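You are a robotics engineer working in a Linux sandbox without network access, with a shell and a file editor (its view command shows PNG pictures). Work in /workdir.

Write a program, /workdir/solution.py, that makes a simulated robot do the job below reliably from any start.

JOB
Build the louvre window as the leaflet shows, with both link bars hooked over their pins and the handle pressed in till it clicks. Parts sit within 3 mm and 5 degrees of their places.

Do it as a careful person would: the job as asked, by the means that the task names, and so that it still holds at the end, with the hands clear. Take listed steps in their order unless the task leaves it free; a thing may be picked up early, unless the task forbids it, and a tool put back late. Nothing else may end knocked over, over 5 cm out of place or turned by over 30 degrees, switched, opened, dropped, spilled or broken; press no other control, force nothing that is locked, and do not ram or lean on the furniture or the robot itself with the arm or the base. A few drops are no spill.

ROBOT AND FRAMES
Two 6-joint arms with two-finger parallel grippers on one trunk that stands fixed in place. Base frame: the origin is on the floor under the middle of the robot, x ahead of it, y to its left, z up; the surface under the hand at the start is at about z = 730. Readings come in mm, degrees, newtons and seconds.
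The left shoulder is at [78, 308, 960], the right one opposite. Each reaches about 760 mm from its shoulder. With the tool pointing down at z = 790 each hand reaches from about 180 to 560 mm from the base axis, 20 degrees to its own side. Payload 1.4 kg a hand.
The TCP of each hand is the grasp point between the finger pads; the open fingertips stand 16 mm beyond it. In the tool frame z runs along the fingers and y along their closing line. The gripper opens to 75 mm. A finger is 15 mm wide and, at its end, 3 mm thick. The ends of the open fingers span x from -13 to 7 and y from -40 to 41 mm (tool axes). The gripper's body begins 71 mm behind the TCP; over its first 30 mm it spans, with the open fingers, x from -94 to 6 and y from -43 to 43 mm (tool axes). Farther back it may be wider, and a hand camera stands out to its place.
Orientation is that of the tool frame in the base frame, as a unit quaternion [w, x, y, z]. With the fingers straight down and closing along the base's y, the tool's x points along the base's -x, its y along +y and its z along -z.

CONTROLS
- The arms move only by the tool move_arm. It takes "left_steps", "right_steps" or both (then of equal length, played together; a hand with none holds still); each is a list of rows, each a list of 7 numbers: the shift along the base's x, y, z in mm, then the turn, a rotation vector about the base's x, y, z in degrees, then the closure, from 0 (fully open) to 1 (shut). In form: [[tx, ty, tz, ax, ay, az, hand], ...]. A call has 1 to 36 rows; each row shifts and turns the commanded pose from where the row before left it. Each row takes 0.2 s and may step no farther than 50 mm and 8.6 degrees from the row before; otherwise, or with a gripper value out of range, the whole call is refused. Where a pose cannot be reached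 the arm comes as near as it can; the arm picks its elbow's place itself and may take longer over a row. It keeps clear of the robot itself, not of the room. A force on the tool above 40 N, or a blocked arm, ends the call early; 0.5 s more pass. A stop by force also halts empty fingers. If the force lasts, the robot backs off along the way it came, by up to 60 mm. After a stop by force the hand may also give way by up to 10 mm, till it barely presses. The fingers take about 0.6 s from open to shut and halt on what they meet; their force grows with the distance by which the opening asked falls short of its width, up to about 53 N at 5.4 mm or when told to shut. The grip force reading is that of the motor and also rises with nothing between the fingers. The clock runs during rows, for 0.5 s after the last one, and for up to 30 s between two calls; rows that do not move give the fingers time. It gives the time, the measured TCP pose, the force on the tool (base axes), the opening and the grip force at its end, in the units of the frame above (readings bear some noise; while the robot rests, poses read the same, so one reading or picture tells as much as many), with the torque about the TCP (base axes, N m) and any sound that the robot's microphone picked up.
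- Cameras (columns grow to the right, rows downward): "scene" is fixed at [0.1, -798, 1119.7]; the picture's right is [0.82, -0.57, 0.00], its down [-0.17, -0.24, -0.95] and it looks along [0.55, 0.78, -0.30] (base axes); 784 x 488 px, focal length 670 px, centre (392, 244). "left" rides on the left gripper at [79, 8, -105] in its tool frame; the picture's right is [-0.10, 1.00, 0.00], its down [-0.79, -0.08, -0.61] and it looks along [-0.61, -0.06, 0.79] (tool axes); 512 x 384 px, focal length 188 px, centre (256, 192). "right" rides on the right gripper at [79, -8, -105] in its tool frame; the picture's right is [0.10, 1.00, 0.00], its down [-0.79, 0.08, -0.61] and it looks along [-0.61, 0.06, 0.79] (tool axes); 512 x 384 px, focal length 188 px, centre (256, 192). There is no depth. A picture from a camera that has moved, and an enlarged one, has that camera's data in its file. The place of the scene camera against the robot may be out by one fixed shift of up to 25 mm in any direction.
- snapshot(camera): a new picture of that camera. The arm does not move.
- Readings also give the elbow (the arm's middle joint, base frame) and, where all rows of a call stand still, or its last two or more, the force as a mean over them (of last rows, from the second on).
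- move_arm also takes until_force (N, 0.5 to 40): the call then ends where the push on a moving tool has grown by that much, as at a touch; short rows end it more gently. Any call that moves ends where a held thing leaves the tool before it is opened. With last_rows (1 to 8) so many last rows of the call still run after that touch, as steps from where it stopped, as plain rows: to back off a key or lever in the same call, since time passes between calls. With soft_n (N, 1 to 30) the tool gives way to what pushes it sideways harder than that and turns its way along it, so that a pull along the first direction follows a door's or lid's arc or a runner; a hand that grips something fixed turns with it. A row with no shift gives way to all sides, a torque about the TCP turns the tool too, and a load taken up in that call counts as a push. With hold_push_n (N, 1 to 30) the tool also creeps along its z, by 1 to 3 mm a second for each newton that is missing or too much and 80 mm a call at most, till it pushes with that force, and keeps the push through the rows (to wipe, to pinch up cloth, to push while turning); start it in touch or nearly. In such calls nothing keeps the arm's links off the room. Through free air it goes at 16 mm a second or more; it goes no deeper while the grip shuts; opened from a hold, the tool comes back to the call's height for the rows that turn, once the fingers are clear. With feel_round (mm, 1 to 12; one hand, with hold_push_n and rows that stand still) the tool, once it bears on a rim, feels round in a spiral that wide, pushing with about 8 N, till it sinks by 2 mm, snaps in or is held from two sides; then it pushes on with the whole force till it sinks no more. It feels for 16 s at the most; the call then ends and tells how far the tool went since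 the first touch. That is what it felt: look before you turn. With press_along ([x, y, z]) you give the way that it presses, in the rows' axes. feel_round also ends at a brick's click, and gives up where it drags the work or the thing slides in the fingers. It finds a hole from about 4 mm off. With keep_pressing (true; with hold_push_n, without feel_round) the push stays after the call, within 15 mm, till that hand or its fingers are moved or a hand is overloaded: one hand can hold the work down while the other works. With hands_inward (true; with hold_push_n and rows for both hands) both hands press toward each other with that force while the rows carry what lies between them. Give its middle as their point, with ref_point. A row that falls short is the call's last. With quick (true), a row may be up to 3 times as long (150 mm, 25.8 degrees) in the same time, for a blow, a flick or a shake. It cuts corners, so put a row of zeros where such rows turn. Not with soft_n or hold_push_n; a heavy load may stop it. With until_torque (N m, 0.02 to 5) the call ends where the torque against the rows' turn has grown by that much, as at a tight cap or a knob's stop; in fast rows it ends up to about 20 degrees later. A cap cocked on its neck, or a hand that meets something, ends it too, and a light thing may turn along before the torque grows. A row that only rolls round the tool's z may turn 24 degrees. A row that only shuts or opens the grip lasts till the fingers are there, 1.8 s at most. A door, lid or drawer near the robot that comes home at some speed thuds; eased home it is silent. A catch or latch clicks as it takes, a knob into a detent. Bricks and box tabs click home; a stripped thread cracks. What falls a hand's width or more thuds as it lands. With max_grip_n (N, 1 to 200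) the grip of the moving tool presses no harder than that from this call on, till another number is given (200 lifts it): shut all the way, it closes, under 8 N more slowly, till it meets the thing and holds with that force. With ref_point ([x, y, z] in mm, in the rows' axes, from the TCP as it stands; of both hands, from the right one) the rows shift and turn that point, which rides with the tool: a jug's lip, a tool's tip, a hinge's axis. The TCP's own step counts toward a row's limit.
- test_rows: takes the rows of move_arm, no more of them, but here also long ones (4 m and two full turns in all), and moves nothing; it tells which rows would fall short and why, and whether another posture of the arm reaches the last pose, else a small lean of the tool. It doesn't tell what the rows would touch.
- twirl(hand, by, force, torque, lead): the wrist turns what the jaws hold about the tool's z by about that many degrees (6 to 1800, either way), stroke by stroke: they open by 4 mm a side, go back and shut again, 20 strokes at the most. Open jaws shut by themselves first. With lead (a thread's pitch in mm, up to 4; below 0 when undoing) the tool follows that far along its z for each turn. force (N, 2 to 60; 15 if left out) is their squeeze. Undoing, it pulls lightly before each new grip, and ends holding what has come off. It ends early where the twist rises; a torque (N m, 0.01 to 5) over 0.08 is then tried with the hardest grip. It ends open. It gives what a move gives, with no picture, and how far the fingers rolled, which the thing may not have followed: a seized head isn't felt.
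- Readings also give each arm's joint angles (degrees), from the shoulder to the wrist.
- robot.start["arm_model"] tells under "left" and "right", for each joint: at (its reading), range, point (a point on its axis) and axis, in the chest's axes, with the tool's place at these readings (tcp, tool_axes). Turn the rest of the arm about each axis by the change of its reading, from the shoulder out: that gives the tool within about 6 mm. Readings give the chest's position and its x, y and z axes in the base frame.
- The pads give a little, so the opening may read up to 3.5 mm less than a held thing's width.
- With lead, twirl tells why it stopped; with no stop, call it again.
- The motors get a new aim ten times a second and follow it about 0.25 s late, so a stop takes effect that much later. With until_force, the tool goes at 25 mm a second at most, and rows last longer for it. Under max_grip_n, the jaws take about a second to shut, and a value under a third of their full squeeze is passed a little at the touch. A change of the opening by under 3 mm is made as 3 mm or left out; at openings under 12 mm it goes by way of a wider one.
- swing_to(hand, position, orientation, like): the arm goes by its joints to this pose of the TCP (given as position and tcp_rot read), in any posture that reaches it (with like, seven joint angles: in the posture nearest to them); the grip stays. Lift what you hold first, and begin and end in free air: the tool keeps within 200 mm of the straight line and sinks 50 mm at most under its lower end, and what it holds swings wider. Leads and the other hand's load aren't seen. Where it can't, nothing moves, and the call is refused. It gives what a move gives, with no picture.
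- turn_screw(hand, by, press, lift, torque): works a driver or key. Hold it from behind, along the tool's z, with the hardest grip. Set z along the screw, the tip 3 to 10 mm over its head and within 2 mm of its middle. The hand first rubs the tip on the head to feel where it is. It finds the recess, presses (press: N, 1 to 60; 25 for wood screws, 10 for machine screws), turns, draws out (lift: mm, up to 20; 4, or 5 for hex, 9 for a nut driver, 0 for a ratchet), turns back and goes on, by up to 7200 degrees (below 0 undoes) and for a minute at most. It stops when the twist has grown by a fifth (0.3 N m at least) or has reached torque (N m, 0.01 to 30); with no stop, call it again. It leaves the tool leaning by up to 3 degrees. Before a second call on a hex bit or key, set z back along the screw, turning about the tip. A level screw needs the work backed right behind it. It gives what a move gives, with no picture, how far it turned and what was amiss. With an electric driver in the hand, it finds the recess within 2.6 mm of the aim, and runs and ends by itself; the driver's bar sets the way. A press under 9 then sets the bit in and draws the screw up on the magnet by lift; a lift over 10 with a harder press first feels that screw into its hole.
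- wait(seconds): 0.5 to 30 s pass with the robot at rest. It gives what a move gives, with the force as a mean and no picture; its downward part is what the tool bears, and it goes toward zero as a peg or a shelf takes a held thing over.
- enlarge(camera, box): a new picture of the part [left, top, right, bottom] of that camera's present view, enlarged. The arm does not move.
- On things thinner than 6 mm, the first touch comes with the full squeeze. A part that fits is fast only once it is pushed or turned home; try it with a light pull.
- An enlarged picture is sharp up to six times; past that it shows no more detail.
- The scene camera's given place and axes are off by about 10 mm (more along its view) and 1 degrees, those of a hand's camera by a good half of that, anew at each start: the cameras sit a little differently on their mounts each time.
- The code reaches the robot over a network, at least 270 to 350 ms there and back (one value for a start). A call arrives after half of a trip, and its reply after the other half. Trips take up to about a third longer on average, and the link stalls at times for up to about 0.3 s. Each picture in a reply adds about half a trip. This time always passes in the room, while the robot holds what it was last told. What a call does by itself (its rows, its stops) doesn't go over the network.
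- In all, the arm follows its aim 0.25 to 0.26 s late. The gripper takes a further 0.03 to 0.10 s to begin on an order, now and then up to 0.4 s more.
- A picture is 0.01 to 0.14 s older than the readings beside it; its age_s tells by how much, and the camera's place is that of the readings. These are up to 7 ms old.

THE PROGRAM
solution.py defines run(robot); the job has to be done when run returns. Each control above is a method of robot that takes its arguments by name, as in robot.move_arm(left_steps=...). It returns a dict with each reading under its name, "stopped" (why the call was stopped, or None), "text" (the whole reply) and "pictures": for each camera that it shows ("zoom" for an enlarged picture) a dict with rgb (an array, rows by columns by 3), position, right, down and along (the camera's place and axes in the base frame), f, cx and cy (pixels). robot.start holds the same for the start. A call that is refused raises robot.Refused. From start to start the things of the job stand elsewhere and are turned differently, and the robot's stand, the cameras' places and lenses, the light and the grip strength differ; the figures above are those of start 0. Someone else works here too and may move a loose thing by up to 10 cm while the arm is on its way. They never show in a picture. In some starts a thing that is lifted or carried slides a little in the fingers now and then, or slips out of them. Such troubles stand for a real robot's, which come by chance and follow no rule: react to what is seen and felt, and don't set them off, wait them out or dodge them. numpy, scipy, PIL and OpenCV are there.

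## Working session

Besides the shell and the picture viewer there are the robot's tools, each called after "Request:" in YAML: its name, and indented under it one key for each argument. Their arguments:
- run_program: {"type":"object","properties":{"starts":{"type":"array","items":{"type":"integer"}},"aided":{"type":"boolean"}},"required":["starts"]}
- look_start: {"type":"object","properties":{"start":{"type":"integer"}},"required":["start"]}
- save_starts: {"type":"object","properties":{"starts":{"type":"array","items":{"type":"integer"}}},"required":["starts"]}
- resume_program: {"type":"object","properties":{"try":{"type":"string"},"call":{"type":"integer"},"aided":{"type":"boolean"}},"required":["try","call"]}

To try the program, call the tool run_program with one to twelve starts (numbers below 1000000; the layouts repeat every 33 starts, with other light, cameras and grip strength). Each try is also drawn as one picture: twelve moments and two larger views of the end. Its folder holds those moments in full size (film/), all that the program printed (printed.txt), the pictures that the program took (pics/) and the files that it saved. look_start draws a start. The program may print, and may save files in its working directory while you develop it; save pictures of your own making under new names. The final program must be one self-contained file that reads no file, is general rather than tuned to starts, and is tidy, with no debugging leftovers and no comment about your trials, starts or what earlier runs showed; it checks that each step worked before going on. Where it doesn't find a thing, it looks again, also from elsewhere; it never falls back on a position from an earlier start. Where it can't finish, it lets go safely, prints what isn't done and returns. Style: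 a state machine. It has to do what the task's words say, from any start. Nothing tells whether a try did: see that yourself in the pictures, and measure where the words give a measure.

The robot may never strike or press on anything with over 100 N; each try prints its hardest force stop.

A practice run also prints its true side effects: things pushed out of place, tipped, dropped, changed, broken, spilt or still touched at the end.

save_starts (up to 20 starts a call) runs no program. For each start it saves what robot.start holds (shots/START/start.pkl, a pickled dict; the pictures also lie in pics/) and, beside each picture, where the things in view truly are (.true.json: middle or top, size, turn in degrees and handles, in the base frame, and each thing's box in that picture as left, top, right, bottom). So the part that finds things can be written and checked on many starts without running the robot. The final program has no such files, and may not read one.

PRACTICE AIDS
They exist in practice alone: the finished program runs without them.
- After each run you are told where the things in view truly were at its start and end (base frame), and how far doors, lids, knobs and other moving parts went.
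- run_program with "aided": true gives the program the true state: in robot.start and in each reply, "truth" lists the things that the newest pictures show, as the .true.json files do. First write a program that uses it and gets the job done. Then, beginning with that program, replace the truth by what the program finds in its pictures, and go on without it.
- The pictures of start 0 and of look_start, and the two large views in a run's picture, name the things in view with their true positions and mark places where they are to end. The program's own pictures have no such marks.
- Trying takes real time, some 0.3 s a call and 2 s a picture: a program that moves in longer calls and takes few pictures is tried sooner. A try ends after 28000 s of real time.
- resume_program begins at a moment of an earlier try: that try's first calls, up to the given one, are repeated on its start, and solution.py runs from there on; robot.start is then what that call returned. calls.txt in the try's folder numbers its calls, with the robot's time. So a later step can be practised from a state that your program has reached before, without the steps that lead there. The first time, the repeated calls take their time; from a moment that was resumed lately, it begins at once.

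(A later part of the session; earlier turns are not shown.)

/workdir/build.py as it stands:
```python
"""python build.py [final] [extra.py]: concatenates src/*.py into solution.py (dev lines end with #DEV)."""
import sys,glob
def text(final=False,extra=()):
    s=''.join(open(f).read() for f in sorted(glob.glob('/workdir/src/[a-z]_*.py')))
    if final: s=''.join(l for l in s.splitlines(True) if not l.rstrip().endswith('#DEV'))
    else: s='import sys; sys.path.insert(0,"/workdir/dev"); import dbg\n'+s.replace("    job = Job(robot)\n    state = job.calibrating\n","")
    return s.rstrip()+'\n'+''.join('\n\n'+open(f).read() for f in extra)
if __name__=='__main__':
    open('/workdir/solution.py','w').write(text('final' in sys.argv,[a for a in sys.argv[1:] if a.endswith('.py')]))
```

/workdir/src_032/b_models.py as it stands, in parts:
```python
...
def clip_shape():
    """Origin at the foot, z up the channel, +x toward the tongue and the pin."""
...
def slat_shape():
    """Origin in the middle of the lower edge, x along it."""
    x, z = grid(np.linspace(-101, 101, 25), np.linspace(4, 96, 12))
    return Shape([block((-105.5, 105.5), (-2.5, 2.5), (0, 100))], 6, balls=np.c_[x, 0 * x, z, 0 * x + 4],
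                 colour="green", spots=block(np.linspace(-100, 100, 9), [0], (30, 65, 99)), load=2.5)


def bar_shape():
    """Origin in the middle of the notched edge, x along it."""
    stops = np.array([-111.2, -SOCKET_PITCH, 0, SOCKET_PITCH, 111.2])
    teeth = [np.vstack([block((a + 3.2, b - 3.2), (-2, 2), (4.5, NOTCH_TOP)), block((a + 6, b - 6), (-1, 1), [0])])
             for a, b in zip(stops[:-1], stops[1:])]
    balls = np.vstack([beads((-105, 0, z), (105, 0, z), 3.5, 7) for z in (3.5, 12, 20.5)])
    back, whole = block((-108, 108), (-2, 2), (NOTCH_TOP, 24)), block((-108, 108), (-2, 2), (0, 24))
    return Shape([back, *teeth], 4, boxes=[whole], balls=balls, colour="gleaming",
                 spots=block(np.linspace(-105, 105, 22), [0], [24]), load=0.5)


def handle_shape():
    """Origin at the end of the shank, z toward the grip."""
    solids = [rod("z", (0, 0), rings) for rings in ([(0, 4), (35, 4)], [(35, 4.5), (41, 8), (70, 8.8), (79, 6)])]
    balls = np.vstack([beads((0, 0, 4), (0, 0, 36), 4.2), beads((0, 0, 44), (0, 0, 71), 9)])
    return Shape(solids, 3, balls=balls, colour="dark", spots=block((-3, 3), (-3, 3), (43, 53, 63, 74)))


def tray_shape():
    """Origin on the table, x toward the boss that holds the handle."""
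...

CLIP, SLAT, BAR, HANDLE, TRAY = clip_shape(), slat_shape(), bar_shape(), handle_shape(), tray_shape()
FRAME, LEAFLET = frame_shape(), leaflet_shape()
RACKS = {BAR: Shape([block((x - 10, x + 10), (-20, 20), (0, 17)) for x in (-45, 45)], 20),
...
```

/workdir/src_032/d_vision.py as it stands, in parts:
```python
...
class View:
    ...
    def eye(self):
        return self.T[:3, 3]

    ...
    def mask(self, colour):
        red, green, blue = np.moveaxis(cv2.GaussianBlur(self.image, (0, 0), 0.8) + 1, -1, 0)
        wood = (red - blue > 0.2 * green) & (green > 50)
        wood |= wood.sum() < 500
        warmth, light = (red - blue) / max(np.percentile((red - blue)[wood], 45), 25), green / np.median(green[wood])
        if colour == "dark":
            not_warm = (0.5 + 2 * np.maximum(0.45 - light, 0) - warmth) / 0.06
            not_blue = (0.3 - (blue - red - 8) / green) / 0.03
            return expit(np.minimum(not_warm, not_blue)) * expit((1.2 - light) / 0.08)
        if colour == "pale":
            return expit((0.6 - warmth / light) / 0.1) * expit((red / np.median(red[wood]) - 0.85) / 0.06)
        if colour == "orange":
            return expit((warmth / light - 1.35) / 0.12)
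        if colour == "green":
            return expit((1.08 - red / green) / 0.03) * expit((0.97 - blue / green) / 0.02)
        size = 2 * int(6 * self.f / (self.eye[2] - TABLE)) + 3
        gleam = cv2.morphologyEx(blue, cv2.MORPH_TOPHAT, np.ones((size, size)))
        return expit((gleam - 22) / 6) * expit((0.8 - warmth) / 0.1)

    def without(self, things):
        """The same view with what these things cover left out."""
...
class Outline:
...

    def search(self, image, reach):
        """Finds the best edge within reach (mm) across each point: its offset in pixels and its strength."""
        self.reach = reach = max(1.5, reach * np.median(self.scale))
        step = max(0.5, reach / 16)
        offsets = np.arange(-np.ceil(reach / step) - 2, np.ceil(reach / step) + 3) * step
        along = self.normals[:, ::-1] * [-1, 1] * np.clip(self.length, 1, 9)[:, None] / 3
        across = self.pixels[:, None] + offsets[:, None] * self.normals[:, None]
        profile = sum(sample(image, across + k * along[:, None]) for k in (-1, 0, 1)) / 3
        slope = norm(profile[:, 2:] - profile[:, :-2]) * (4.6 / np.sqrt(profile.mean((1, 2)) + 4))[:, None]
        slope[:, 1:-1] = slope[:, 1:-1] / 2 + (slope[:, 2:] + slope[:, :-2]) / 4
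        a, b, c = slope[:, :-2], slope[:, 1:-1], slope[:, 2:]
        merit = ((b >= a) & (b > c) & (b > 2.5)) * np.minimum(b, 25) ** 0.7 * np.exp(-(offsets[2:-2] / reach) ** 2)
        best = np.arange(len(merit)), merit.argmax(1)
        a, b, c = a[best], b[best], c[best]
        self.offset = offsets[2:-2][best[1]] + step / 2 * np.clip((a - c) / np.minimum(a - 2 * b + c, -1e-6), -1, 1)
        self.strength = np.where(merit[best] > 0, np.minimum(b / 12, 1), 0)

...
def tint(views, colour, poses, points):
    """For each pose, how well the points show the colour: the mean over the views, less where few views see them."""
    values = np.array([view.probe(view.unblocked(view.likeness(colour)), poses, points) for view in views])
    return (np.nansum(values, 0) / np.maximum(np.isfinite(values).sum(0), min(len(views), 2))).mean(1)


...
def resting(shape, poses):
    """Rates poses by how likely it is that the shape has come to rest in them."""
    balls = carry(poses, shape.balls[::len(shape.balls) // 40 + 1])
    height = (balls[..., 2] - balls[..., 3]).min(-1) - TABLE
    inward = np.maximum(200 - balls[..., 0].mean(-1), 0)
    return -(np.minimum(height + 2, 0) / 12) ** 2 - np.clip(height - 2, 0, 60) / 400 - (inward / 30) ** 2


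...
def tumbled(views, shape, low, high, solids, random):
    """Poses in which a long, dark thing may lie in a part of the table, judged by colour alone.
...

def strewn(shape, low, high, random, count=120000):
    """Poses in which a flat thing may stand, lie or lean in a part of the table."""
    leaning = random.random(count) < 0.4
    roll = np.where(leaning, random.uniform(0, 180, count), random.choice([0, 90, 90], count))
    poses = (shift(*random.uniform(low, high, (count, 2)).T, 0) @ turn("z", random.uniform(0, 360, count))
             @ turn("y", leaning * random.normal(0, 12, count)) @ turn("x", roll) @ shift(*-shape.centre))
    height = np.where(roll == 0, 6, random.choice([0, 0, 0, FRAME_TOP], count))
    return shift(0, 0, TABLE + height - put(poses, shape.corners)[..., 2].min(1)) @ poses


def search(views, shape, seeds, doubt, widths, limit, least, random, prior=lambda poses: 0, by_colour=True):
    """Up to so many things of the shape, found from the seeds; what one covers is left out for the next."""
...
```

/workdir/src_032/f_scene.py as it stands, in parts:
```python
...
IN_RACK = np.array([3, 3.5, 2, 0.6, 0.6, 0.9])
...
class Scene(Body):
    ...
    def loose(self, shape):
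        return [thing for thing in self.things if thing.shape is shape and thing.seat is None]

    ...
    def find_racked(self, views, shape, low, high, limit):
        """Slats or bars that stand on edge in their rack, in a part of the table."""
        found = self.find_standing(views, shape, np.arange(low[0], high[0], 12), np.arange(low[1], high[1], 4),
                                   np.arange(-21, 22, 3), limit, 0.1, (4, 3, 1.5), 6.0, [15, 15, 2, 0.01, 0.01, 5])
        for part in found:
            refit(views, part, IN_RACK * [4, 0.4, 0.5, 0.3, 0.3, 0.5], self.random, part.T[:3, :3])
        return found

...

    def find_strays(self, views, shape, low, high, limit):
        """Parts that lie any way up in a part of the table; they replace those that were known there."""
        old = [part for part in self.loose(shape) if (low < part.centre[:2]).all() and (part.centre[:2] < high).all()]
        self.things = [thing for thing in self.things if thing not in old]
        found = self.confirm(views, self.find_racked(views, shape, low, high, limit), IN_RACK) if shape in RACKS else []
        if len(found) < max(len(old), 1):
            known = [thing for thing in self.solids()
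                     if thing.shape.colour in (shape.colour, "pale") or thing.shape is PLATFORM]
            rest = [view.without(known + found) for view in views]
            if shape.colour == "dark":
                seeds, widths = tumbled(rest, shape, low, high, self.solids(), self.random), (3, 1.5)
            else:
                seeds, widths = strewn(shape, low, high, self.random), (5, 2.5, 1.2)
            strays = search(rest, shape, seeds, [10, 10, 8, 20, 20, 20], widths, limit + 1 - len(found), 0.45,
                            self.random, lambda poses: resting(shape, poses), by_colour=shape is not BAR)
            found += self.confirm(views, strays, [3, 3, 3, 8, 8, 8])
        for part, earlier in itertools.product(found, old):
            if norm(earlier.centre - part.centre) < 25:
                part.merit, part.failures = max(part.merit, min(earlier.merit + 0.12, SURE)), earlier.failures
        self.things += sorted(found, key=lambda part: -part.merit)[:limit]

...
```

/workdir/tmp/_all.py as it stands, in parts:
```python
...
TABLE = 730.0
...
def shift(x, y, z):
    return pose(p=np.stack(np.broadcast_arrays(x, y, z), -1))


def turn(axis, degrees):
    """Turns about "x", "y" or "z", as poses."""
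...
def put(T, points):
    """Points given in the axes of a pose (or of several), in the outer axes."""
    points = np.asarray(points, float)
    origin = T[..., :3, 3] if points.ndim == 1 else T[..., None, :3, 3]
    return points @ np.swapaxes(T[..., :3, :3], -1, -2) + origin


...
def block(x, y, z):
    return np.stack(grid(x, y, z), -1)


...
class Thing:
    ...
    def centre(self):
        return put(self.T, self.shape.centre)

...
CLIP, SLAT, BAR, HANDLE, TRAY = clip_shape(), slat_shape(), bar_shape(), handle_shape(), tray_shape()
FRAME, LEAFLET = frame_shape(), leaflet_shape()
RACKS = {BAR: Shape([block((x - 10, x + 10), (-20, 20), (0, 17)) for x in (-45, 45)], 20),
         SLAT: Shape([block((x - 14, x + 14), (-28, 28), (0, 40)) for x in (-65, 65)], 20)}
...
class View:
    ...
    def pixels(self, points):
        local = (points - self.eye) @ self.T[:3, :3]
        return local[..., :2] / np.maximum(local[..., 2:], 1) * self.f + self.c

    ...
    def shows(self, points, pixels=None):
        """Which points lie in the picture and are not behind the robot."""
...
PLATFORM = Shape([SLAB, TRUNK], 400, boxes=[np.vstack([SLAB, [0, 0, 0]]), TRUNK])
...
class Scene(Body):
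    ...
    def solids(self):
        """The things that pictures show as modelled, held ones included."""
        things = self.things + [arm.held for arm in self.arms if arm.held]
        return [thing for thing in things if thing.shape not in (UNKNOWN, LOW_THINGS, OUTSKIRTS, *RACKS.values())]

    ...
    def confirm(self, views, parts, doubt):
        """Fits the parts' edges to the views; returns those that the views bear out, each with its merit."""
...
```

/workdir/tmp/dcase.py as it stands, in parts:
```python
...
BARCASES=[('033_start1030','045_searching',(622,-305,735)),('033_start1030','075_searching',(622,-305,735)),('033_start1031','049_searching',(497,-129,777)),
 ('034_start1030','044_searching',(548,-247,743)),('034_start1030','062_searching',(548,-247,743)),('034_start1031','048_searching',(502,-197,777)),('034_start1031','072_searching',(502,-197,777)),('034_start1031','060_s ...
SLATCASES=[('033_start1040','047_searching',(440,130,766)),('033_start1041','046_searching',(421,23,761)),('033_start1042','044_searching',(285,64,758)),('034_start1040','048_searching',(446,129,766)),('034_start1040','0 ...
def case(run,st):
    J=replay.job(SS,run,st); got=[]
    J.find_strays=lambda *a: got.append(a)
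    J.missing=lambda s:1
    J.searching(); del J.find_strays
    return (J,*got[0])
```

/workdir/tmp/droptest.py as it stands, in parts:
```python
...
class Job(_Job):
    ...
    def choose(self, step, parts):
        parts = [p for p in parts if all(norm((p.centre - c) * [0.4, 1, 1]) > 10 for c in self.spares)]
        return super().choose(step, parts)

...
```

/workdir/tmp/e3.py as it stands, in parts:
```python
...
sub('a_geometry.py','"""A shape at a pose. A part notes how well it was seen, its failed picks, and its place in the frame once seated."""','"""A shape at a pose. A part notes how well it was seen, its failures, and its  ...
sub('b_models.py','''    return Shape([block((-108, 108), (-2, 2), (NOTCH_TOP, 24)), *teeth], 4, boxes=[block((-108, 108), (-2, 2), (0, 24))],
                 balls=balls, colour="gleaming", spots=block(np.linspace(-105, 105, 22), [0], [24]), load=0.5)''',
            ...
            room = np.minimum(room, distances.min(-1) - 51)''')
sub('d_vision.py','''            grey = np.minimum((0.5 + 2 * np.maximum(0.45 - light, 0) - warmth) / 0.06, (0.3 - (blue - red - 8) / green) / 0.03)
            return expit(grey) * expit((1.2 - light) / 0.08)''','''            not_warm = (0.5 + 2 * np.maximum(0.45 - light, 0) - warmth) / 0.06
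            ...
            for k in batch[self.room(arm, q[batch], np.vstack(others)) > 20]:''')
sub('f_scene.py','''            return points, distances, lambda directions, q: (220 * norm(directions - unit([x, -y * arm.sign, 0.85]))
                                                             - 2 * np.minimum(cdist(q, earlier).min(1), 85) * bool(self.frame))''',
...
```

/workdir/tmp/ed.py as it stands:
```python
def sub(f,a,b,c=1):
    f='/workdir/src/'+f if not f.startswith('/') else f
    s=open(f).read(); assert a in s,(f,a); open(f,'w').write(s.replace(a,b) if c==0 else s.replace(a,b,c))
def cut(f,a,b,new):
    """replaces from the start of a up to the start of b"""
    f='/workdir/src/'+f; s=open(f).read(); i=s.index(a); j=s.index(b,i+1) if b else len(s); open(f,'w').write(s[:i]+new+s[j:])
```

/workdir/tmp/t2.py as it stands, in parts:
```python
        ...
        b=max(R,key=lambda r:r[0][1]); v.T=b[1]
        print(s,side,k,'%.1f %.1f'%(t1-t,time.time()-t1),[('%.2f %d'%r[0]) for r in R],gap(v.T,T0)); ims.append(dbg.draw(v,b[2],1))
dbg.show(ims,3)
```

View /workdir/tmp/s1.png

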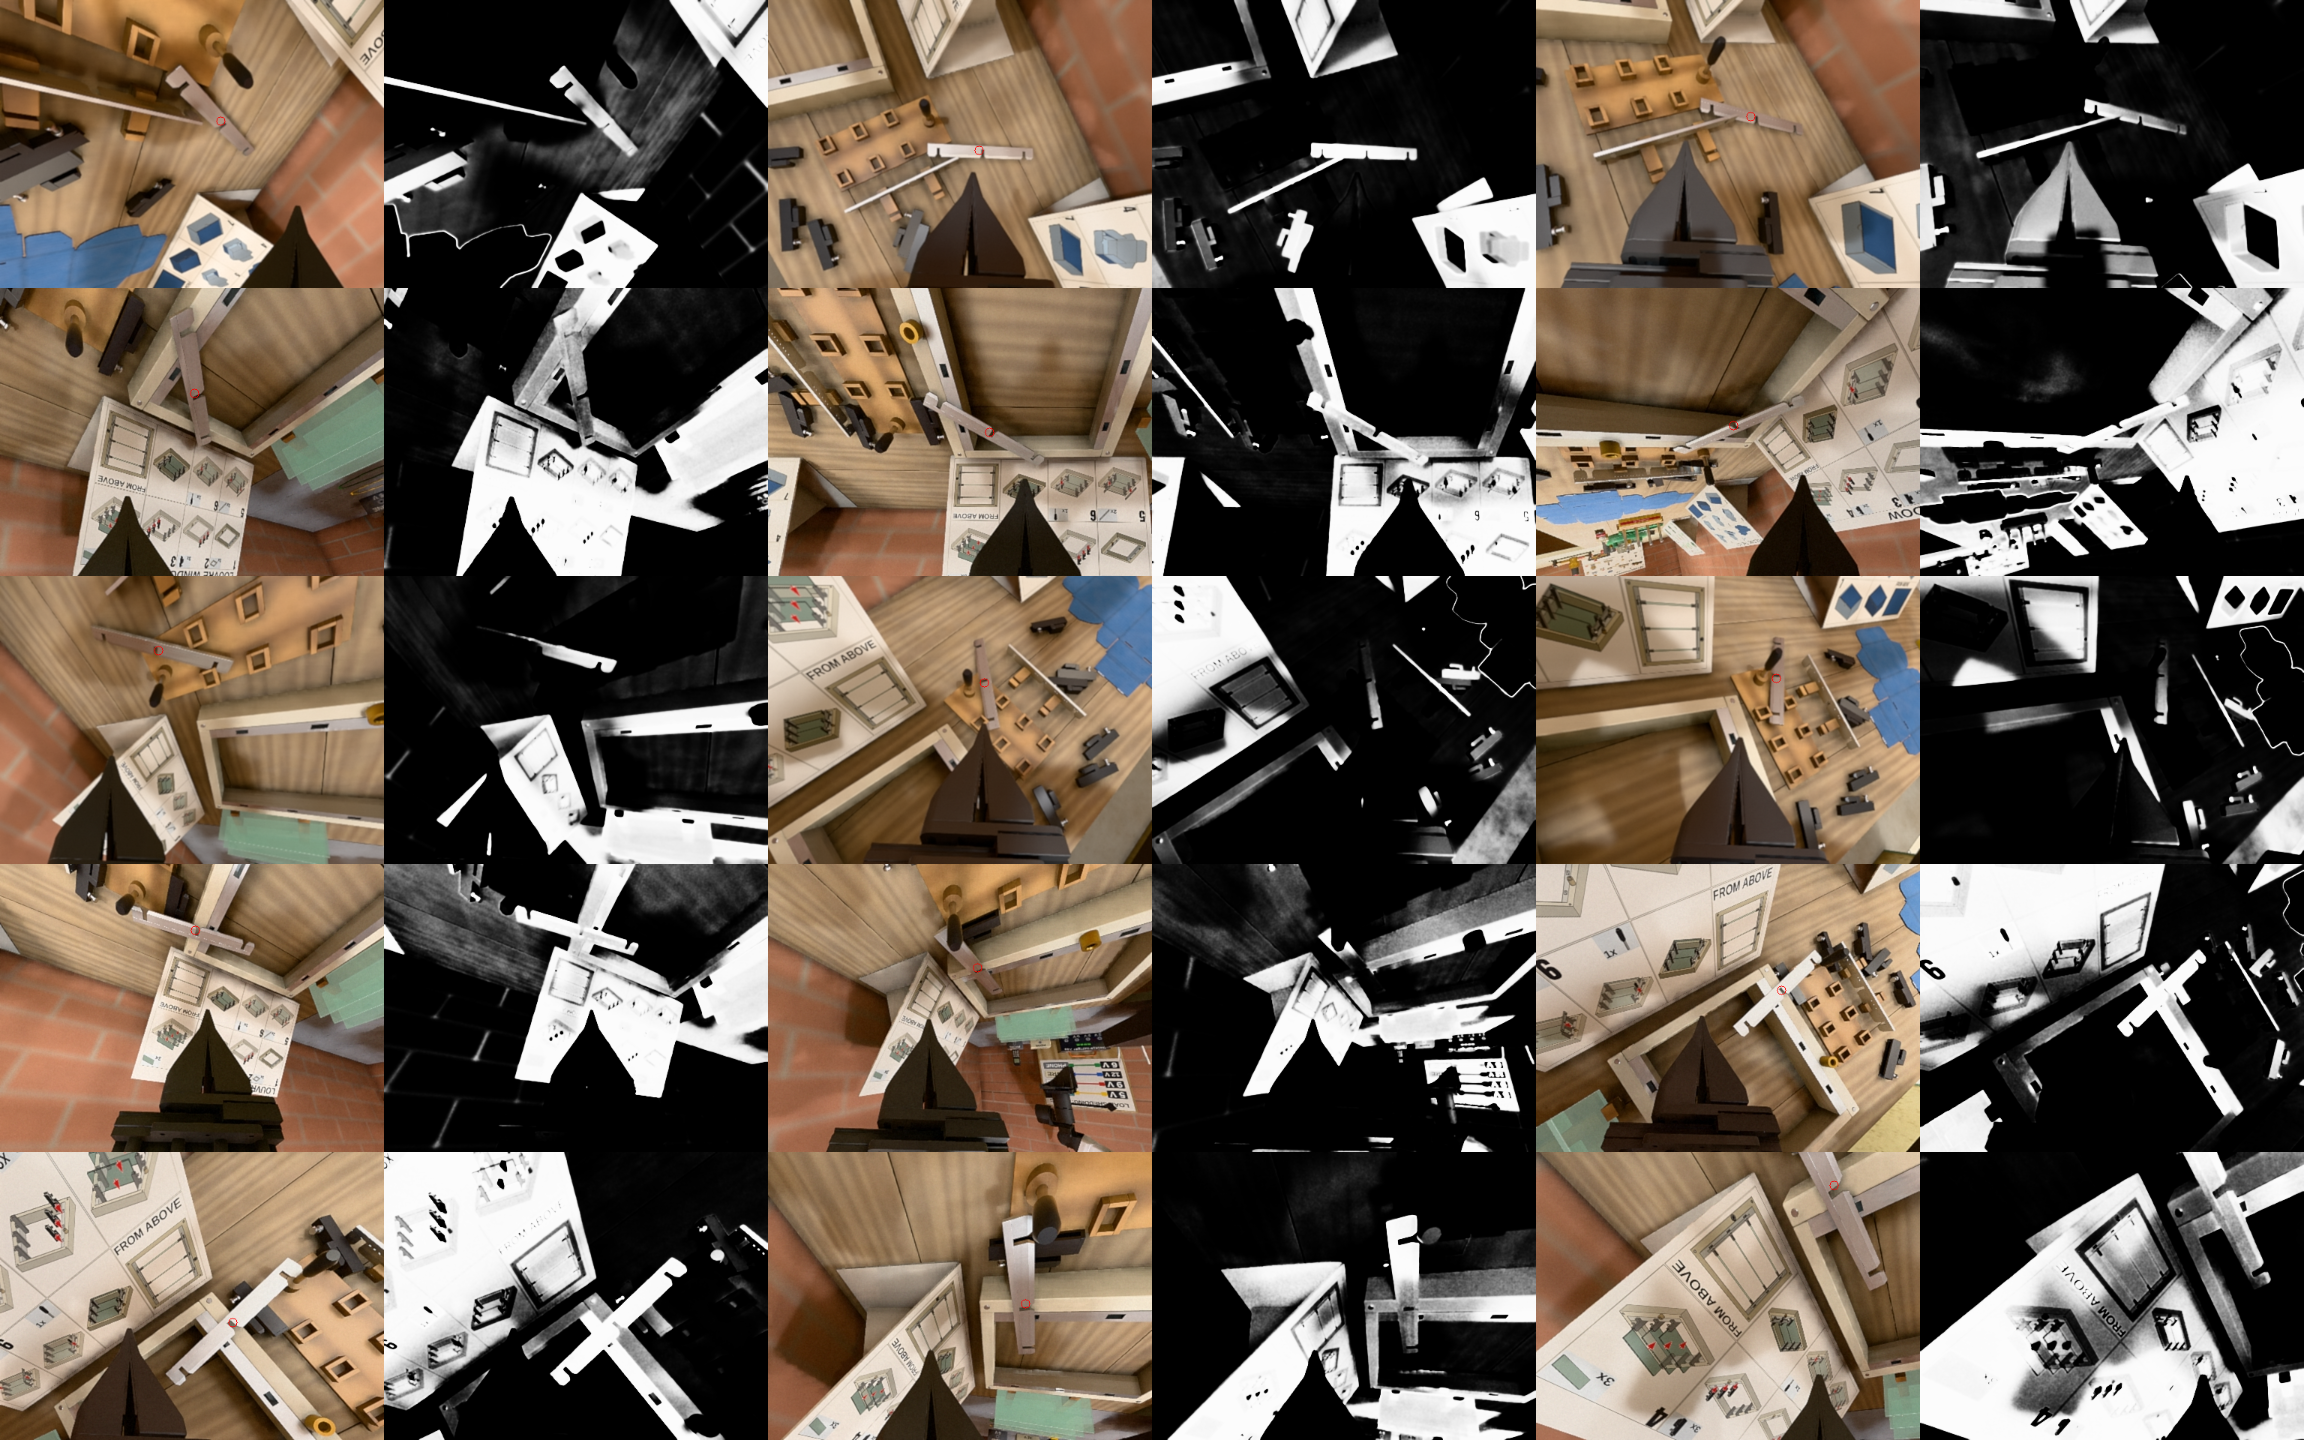

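```bash
cd /workdir; cp src_032/i_machine.py src/i_machine.py; python - <<'EOF'
import sys; sys.path.insert(0,'tmp')
from ed import *
sub('d_vision.py','''        if colour == "orange":''','''        if colour == "grey":
            shade = (red - blue) / green / np.median(((red - blue) / green)[wood])
            return expit((0.75 - shade) / 0.08) * expit((shade + 0.3) / 0.1) * expit((light - 0.6) / 0.08)
        if colour == "orange":''')
sub('b_models.py','''def bar_shape():
    """Origin in the middle of the notched edge, x along it."""''','''def bar_shape(colour, heights):
    """Origin in the middle of the notched edge, x along it; it shows a colour at these heights."""''')
sub('b_models.py','''balls=balls, colour="gleaming",
                 spots=block(np.linspace(-105, 105, 22), [0], [24]), load=0.5)''','''balls=balls, colour=colour,
                 spots=block(np.linspace(-105, 105, 22 // len(heights)), [0], heights), load=0.5)''')
sub('b_models.py','''CLIP, SLAT, BAR, HANDLE, TRAY = clip_shape(), slat_shape(), bar_shape(), handle_shape(), tray_shape()
''','''CLIP, SLAT, HANDLE, TRAY = clip_shape(), slat_shape(), handle_shape(), tray_shape()
BAR, FALLEN_BAR = bar_shape("gleaming", [24]), bar_shape("grey", (7, 18))
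''')
EOF
python build.py
cat > tmp/d2.py <<'EOF'
sys_=__import__('sys'); sys_.path.insert(0,'tmp')
from dcase import *
def strewn2(views, shape, low, high, random, count=400000):
    leaning = random.random(count) < 0.6
    roll = np.where(leaning, random.normal(90, 25, count), 90)
    poses = (shift(*random.uniform(low, high, (count, 2)).T, 0) @ turn("z", random.uniform(0, 360, count))
             @ turn("y", leaning * random.normal(0, 12, count)) @ turn("x", roll) @ shift(*-shape.centre))
    height = random.uniform(0, 60, count) * (random.random(count) < 0.35)
    poses = shift(0, 0, TABLE + height - put(poses, shape.corners)[..., 2].min(1)) @ poses
    return poses[np.argsort(-tint(views, shape.colour, poses, shape.spots))[:20000]]
which=sys.argv[1]
for run,st,c in (BARCASES if which=='bar' else SLATCASES):
    J,views,shape,low,high,limit=case(run,st); t=time.time()
    J.things=[th for th in J.things if not (th.shape is shape and th.merit<0.5 or th.shape is shape and abs(th.T[2,2])<0.99) ]
    look=FALLEN_BAR if shape is BAR else shape
    known=[th for th in J.solids() if th.shape.colour in (shape.colour,'pale') or th.shape is PLATFORM or shape is BAR and th.shape is not TRAY]
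    rest=[v.without(known) for v in views]
    seeds=strewn2(rest,look,low,high,J.random); t1=time.time()-t
    found=search(rest,look,seeds,[10,10,8,20,20,20],(5,2.5,1.2),2,0.2,J.random,lambda p:resting(shape,p))
    out=[]
    for f in found:
        f.shape=shape; T0=[v.T for v in views]
        J.confirm(views,[f],[3,3,3,8,8,8]); out.append((f.centre.round(),round(float(f.score),2),round(float(f.merit),2)))
        for v,T in zip(views,T0): v.T=T
    print('##',run,st,c,out,'%.1f %.1f'%(t1,time.time()-t),flush=True)
EOF
python tmp/d2.py bar 2>&1 | grep '##\|Error\|line'
```

```text
## 033_start1030 045_searching (622, -305, 735) [(array([ 626., -310.,  738.]), 0.79, 0.76), (array([ 742., -482.,  752.]), 0.41, 0.14)] 2.6 5.5
## 033_start1030 075_searching (622, -305, 735) [(array([ 625., -310.,  738.]), 0.87, 0.73), (array([ 751., -485.,  736.]), 0.27, 0.14)] 2.6 4.8
## 033_start1031 049_searching (497, -129, 777) [(array([ 676., -222.,  743.]), 0.23, 0.25)] 2.5 4.9
## 034_start1030 044_searching (548, -247, 743) [(array([614., -26., 739.]), 0.91, 0.7), (array([ 723., -141.,  744.]), 0.2, 0.38)] 2.4 4.9
## 034_start1030 062_searching (548, -247, 743) [(array([ 751., -485.,  736.]), 0.28, 0.19)] 2.6 4.8
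## 034_start1031 048_searching (502, -197, 777) [(array([ 504., -194.,  779.]), 0.35, 0.6), (array([595., -97., 756.]), 0.27, 0.33)] 2.4 4.0
## 034_start1031 072_searching (502, -197, 777) [(array([ 503., -193.,  779.]), 0.56, 0.8), (array([602.,   1., 747.]), 0.43, 0.22)] 2.4 4.2
## 034_start1031 060_searching (502, -197, 777) [(array([ 501., -194.,  777.]), 0.4, 0.71)] 2.8 6.1
## 034_start1031 099_searching (502, -197, 777) [(array([ 502., -194.,  780.]), 0.73, 0.81), (array([608., -22., 732.]), 0.42, 0.24)] 3.7 7.7
```

```bash
cd /workdir; cat > tmp/d3.py <<'EOF'
sys_=__import__('sys'); sys_.path.insert(0,'tmp')
from dcase import *
for run,st,c in BARCASES:
    J,views,shape,low,high,limit=case(run,st)
    for v in views:
        red, green, blue = np.moveaxis(cv2.GaussianBlur(v.image, (0, 0), 1.5) + 1, -1, 0)
        wood = (red - blue > 0.2 * green) & (green > 50)
        pts=np.array(c,float)+[3,-1,3]
        if not v.shows(pts[None])[0]: continue
        x,y=v.pixels(pts).astype(int)
        rg,bg=red/green,blue/green
        ring=pts*[1,1,0]+[0,0,730]+np.random.default_rng(0).uniform(-120,120,(300,3))*[1,1,0]; ring=ring[v.shows(ring)]; px=v.pixels(ring).astype(int)
        W=bg[px[:,1],px[:,0]]
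        print('##',run,st,'bar rg %.2f bg %.2f light %.2f | wood med rg %.2f bg %.2f | near bg 25/50 %s'%(rg[y,x],bg[y,x],green[y,x]/np.median(green[wood]),np.median(rg[wood]),np.median(bg[wood]),np.percentile(W,[25,50,65]).round(2)))
EOF
python tmp/d3.py | grep '##'
```

```text
## 033_start1030 045_searching bar rg 1.17 bg 0.88 light 0.91 | wood med rg 1.33 bg 0.73 | near bg 25/50 [0.66 0.75 0.76]
## 033_start1030 045_searching bar rg 1.09 bg 0.94 light 1.44 | wood med rg 1.23 bg 0.75 | near bg 25/50 [0.74 0.76 0.77]
## 033_start1030 045_searching bar rg 1.20 bg 0.89 light 1.15 | wood med rg 1.25 bg 0.74 | near bg 25/50 [0.73 0.75 0.76]
## 033_start1030 075_searching bar rg 1.12 bg 0.92 light 1.26 | wood med rg 1.29 bg 0.71 | near bg 25/50 [0.68 0.75 0.76]
## 033_start1030 075_searching bar rg 1.21 bg 0.87 light 0.99 | wood med rg 1.35 bg 0.73 | near bg 25/50 [0.73 0.75 0.76]
## 033_start1030 075_searching bar rg 1.15 bg 0.89 light 1.28 | wood med rg 1.29 bg 0.73 | near bg 25/50 [0.68 0.75 0.76]
## 033_start1031 049_searching bar rg 1.26 bg 0.85 light 0.84 | wood med rg 1.25 bg 0.74 | near bg 25/50 [0.62 0.77 0.82]
## 033_start1031 049_searching bar rg 1.17 bg 0.87 light 0.93 | wood med rg 1.22 bg 0.76 | near bg 25/50 [0.61 0.77 0.83]
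## 033_start1031 049_searching bar rg 1.18 bg 0.79 light 0.72 | wood med rg 1.28 bg 0.73 | near bg 25/50 [0.52 0.65 0.73]
## 034_start1030 044_searching bar rg 1.38 bg 0.63 light 0.61 | wood med rg 1.26 bg 0.74 | near bg 25/50 [0.6  0.67 0.69]
## 034_start1030 044_searching bar rg 1.31 bg 0.77 light 0.65 | wood med rg 1.22 bg 0.76 | near bg 25/50 [0.68 0.74 0.76]
## 034_start1030 044_searching bar rg 1.25 bg 0.83 light 0.69 | wood med rg 1.22 bg 0.75 | near bg 25/50 [0.65 0.74 0.77]
## 034_start1030 062_searching bar rg 1.30 bg 0.73 light 0.80 | wood med rg 1.31 bg 0.73 | near bg 25/50 [0.57 0.74 0.76]
## 034_start1030 062_searching bar rg 1.38 bg 0.77 light 0.43 | wood med rg 1.31 bg 0.73 | near bg 25/50 [0.58 0.68 0.7 ]
## 034_start1031 048_searching bar rg 1.15 bg 0.90 light 1.13 | wood med rg 1.32 bg 0.76 | near bg 25/50 [0.67 0.77 0.84]
## 034_start1031 048_searching bar rg 1.33 bg 0.78 light 0.81 | wood med rg 1.27 bg 0.75 | near bg 25/50 [0.64 0.78 0.79]
## 034_start1031 048_searching bar rg 1.03 bg 0.96 light 1.37 | wood med rg 1.19 bg 0.78 | near bg 25/50 [0.73 0.81 0.86]
## 034_start1031 072_searching bar rg 1.03 bg 0.97 light 1.43 | wood med rg 1.20 bg 0.78 | near bg 25/50 [0.69 0.8  0.85]
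## 034_start1031 072_searching bar rg 1.21 bg 0.87 light 0.97 | wood med rg 1.24 bg 0.75 | near bg 25/50 [0.72 0.79 0.83]
## 034_start1031 072_searching bar rg 1.14 bg 0.93 light 1.20 | wood med rg 1.19 bg 0.78 | near bg 25/50 [0.71 0.83 0.85]
## 034_start1031 060_searching bar rg 1.10 bg 0.91 light 1.10 | wood med rg 1.22 bg 0.77 | near bg 25/50 [0.57 0.77 0.83]
## 034_start1031 060_searching bar rg 1.14 bg 0.91 light 1.15 | wood med rg 1.22 bg 0.77 | near bg 25/50 [0.63 0.77 0.83]
## 034_start1031 099_searching bar rg 1.13 bg 0.91 light 1.26 | wood med rg 1.20 bg 0.77 | near bg 25/50 [0.75 0.81 0.85]
## 034_start1031 099_searching bar rg 1.05 bg 0.93 light 1.03 | wood med rg 1.20 bg 0.78 | near bg 25/50 [0.73 0.79 0.85]
## 034_start1031 099_searching bar rg 1.16 bg 0.87 light 1.01 | wood med rg 1.30 bg 0.75 | near bg 25/50 [0.7  0.83 0.85]
```

```bash
cd /workdir; python - <<'EOF'
import sys; sys.path.insert(0,'tmp')
from ed import *
sub('d_vision.py','''        if colour == "grey":
            shade = (red - blue) / green / np.median(((red - blue) / green)[wood])
            return expit((0.75 - shade) / 0.08) * expit((shade + 0.3) / 0.1) * expit((light - 0.6) / 0.08)
''','')
sub('d_vision.py','''        size = 2 * int(6 * self.f / (self.eye[2] - TABLE)) + 3
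        gleam = cv2.morphologyEx(blue, cv2.MORPH_TOPHAT, np.ones((size, size)))
        return expit((gleam - 22) / 6) * expit((0.8 - warmth) / 0.1)
''','''        if colour == "grey":
            return expit((self.streaks(blue / green, 18) - 0.06) / 0.015) * expit((light - 0.45) / 0.06)
        return expit((self.streaks(blue, 6) - 22) / 6) * expit((0.8 - warmth) / 0.1)

    def streaks(self, image, reach):
        """How far each pixel stands out above the image within reach (mm) of it."""
        size = 2 * int(reach * self.f / (self.eye[2] - TABLE)) + 3
        return cv2.morphologyEx(image, cv2.MORPH_TOPHAT, np.ones((size, size)))
''')
EOF
python build.py; python tmp/d2.py bar 2>&1 | grep '##\|Error\|line'; python tmp/d2.py slat 2>&1 | grep '##\|Error\|line'
```

```text
## 033_start1030 045_searching (622, -305, 735) [(array([ 626., -310.,  738.]), 0.9, 0.77), (array([ 737., -482.,  758.]), 0.36, 0.23)] 3.0 6.0
## 033_start1030 075_searching (622, -305, 735) [(array([ 624., -310.,  738.]), 0.92, 0.73), (array([ 746., -484.,  741.]), 0.28, 0.13)] 3.6 6.6
## 033_start1031 049_searching (497, -129, 777) [(array([ 410., -300.,  807.]), 0.43, 0.07), (array([ 425., -248.,  769.]), 0.27, 0.09)] 2.6 4.1
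## 034_start1030 044_searching (548, -247, 743) [(array([ 550., -251.,  745.]), 0.69, 0.67), (array([ 405., -388.,  787.]), 0.35, 0.04)] 2.9 6.0
## 034_start1030 062_searching (548, -247, 743) [(array([ 551., -251.,  746.]), 0.62, 0.79), (array([ 751., -493.,  734.]), 0.32, 0.12)] 2.7 6.4
## 034_start1031 048_searching (502, -197, 777) [(array([ 503., -194.,  780.]), 0.68, 0.78), (array([594.,   1., 745.]), 0.37, 0.38)] 2.5 5.4
## 034_start1031 072_searching (502, -197, 777) [(array([ 503., -192.,  779.]), 0.66, 0.81), (array([ 590., -122.,  740.]), 0.54, 0.43)] 2.9 5.1
## 034_start1031 060_searching (502, -197, 777) [(array([ 500., -195.,  778.]), 0.47, 0.7), (array([ 421., -264.,  733.]), 0.32, 0.11)] 3.0 5.3
## 034_start1031 099_searching (502, -197, 777) [(array([ 503., -194.,  780.]), 0.75, 0.8), (array([ 586., -125.,  758.]), 0.46, 0.35)] 3.8 7.3
## 033_start1040 047_searching (440, 130, 766) [] 3.4 5.5
## 033_start1041 046_searching (421, 23, 761) [(array([421.,  25., 760.]), 0.78, 0.87)] 3.1 6.2
## 033_start1042 044_searching (285, 64, 758) [(array([287.,  65., 758.]), 0.82, 0.85), (array([498.,  32., 765.]), 0.29, 0.23)] 4.3 7.7
## 034_start1040 048_searching (446, 129, 766) [(array([471., -51., 798.]), 0.2, 0.52)] 3.1 6.7
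## 034_start1040 060_searching (446, 129, 766) [(array([413., 195., 779.]), 0.58, 0.66)] 3.8 7.3
## 034_start1041 044_searching (498, 272, 803) [(array([505., 262., 752.]), 0.55, 0.53)] 4.1 7.1
## 034_start1041 064_searching (499, 298, 767) [(array([499., 302., 766.]), 0.74, 0.89), (array([517., 298., 742.]), 0.42, 0.29)] 4.3 7.7
## 034_start1042 044_searching (286, 61, 757) [(array([290.,  63., 758.]), 0.77, 0.81), (array([205.,  82., 783.]), 0.3, 0.24)] 4.2 7.3
## 034_start1042 056_searching (286, 61, 757) [(array([289.,  62., 759.]), 0.71, 0.82)] 3.3 6.3
```

```bash
cd /workdir; python - <<'EOF'
import sys; sys.path.insert(0,'tmp')
from ed import *
cut('d_vision.py','def strewn(','def search(','''def strewn(views, shape, low, high, random, count=400000):
    """Poses in which a flat thing may lie or lean in a part of the table, judged by colour alone."""
    pitch, roll = random.normal(0, [12, 35], (count, 2)).T * (random.random(count) < 0.6)
    poses = (shift(*random.uniform(low, high, (count, 2)).T, 0) @ turn("z", random.uniform(0, 360, count))
             @ turn("y", pitch) @ turn("x", 90 + roll) @ shift(*-shape.centre))
    height = random.uniform(0, 60, count) * (random.random(count) < 0.35)
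    poses = shift(0, 0, TABLE + height - put(poses, shape.corners)[..., 2].min(1)) @ poses
    return poses[np.argsort(-tint(views, shape.colour, poses, shape.spots))[:20000]]


''')
cut('f_scene.py','    def find_strays(','        for part, earlier in itertools.product(found, old):','''    def find_fallen(self, views, shape, low, high, limit, found):
        """Parts that lie any way up in a part of the table, besides those found; things of like colour are left out."""
        look, alike = (FALLEN_BAR, (FRAME, SLAT, CLIP)) if shape is BAR else (shape, ())
        known = [thing for thing in self.solids()
                 if thing.shape.colour == shape.colour or thing.shape in (LEAFLET, PLATFORM, *alike)]
        rest = [view.without(known + found) for view in views]
        if shape.colour == "dark":
            seeds, widths = tumbled(rest, look, low, high, self.solids(), self.random), (3, 1.5)
        else:
            seeds, widths = strewn(rest, look, low, high, self.random), (5, 2.5, 1.2)
        parts = search(rest, look, seeds, [10, 10, 8, 20, 20, 20], widths, limit + 1 - len(found), 0.45, self.random,
                       lambda poses: resting(shape, poses))
        for part in parts:
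            part.shape = shape
        return self.confirm(views, parts, [3, 3, 3, 8, 8, 8])

    def find_strays(self, views, shape, low, high, limit):
        """Parts in a part of the table, in their rack or not; they replace those that were known there."""
        old = [part for part in self.loose(shape) if (low < part.centre[:2]).all() and (part.centre[:2] < high).all()]
        self.things = [thing for thing in self.things if thing not in old]
        found = self.confirm(views, self.find_racked(views, shape, low, high, limit), IN_RACK) if shape in RACKS else []
        if len(found) < max(len(old), 1):
            found += self.find_fallen(views, shape, low, high, limit, found)
''')
EOF
grep -n "by_colour" src/*.py; grep -n '"pale"' src/*.py; diff src_032/f_scene.py src/f_scene.py
cat > tmp/d4.py <<'EOF'
sys_=__import__('sys'); sys_.path.insert(0,'tmp')
from dcase import *
for run,st,c in BARCASES+SLATCASES:
    J,views,shape,low,high,limit=case(run,st); t=time.time()
    J.things=[th for th in J.things if not (th.shape is shape and th.merit<0.5 or th.shape is shape and abs(th.T[2,2])<0.99) ]
    found=J.find_fallen(views,shape,low,high,1,[])
    print('##',run,st,c,[(f.centre.round(),round(float(f.score),2),round(float(f.merit),2)) for f in found],'%.1f'%(time.time()-t),flush=True)
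EOF
python build.py; python tmp/d4.py | grep '##\|Error'
```

```text
src/d_vision.py:267:def appraiser(views, shape, centre, width, by_colour=True):
src/d_vision.py:272:        colour = view.likeness(shape.colour) if by_colour else np.ones(view.blocked.shape)
src/d_vision.py:376:def search(views, shape, seeds, doubt, widths, limit, least, random, prior=lambda poses: 0, by_colour=True):
src/d_vision.py:382:            rate = appraiser(rest, shape, centre, width, by_colour)
src/d_vision.py:432:    for by_colour in (False,) if shape is BAR else (True, False):
src/d_vision.py:435:            rate = appraiser(views, shape, centre, width, by_colour)
src/h_skills.py:171:        twins = [inv(part.T) @ found.T for by_colour in (False, True)
src/h_skills.py:172:                 for found in search([view], shape, seeds, doubt, (3, 1.5), 1, -9, self.random, prior, by_colour)]
src/b_models.py:94:                 boxes=steps, colour="pale", spots=np.c_[x, y, 2 * x])
src/d_vision.py:69:        if colour == "pale":
227a228,243
>     def find_fallen(self, views, shape, low, high, limit, found):
>         """Parts that lie any way up in a part of the table, besides those found; things of like colour are left out."""
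>         look, alike = (FALLEN_BAR, (FRAME, SLAT, CLIP)) if shape is BAR else (shape, ())
>         known = [thing for thing in self.solids()
>                  if thing.shape.colour == shape.colour or thing.shape in (LEAFLET, PLATFORM, *alike)]
>         rest = [view.without(known + found) for view in views]
>         if shape.colour == "dark":
>             seeds, widths = tumbled(rest, look, low, high, self.solids(), self.random), (3, 1.5)
>         else:
>             seeds, widths = strewn(rest, look, low, high, self.random), (5, 2.5, 1.2)
>         parts = search(rest, look, seeds, [10, 10, 8, 20, 20, 20], widths, limit + 1 - len(found), 0.45, self.random,
>                        lambda poses: resting(shape, poses))
>         for part in parts:
>             part.shape = shape
>         return self.confirm(views, parts, [3, 3, 3, 8, 8, 8])
> 
229c245
<         """Parts that lie any way up in a part of the table; they replace those that were known there."""
---
>         """Parts in a part of the table, in their rack or not; they replace those that were known there."""
234,243c250
<             known = [thing for thing in self.solids()
<                      if thing.shape.colour in (shape.colour, "pale") or thing.shape is PLATFORM]
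<             rest = [view.without(known + found) for view in views]
<             if shape.colour == "dark":
<                 seeds, widths = tumbled(rest, shape, low, high, self.solids(), self.random), (3, 1.5)
<             else:
<                 seeds, widths = strewn(shape, low, high, self.random), (5, 2.5, 1.2)
<             strays = search(rest, shape, seeds, [10, 10, 8, 20, 20, 20], widths, limit + 1 - len(found), 0.45,
<                             self.random, lambda poses: resting(shape, poses), by_colour=shape is not BAR)
<             found += self.confirm(views, strays, [3, 3, 3, 8, 8, 8])
---
>             found += self.find_fallen(views, shape, low, high, limit, found)
## 033_start1030 045_searching (622, -305, 735) [(array([ 626., -310.,  738.]), 0.91, 0.76)] 6.7
## 033_start1030 075_searching (622, -305, 735) [(array([ 625., -310.,  738.]), 0.91, 0.68)] 5.9
## 033_start1031 049_searching (497, -129, 777) [] 4.4
## 034_start1030 044_searching (548, -247, 743) [(array([ 550., -251.,  745.]), 0.61, 0.68)] 5.4
## 034_start1030 062_searching (548, -247, 743) [(array([ 551., -252.,  745.]), 0.55, 0.54)] 7.3
## 034_start1031 048_searching (502, -197, 777) [(array([ 503., -194.,  780.]), 0.67, 0.79)] 6.6
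## 034_start1031 072_searching (502, -197, 777) [(array([ 503., -191.,  763.]), 0.6, 0.48), (array([ 589., -122.,  742.]), 0.52, 0.42)] 5.3
## 034_start1031 060_searching (502, -197, 777) [] 5.9
## 034_start1031 099_searching (502, -197, 777) [(array([ 502., -194.,  780.]), 0.78, 0.81)] 5.9
## 033_start1040 047_searching (440, 130, 766) [] 5.0
## 033_start1041 046_searching (421, 23, 761) [(array([421.,  25., 760.]), 0.78, 0.87)] 7.0
## 033_start1042 044_searching (285, 64, 758) [(array([287.,  65., 758.]), 0.82, 0.85)] 7.3
## 034_start1040 048_searching (446, 129, 766) [] 5.5
## 034_start1040 060_searching (446, 129, 766) [(array([413., 196., 779.]), 0.58, 0.65)] 8.0
## 034_start1041 044_searching (498, 272, 803) [(array([499., 268., 795.]), 0.69, 0.59)] 7.8
## 034_start1041 064_searching (499, 298, 767) [(array([499., 302., 766.]), 0.75, 0.89)] 7.4
## 034_start1042 044_searching (286, 61, 757) [(array([290.,  63., 758.]), 0.77, 0.81)] 7.2
## 034_start1042 056_searching (286, 61, 757) [(array([289.,  62., 759.]), 0.72, 0.81)] 7.9
```

```bash
cd /workdir; echo "{1030:(9,'any',0.3),1031:(9,'any',0.6),1032:(10,'any',0.45),1035:(0,'lining',0.5),1037:(1,'lining',0.9),1040:(2,'lining',0.7),1041:(3,'any',0.6),1042:(4,'any',0.9),1044:(0,'any',0.45),1045:(1,'any',0.75),1047:(2,'lining',0.3),1052:(11,'any',0.6)}" > tmp/droptests.txt
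sed -i 's/norm((p.centre - c) \* \[0.4, 1, 1\]) > 10/norm((p.centre - c) * [0.15 if p.shape is not CLIP else 1, 1, 1]) > 10/' tmp/droptest.py
python build.py tmp/droptest.py
```

```text
(no output)
```

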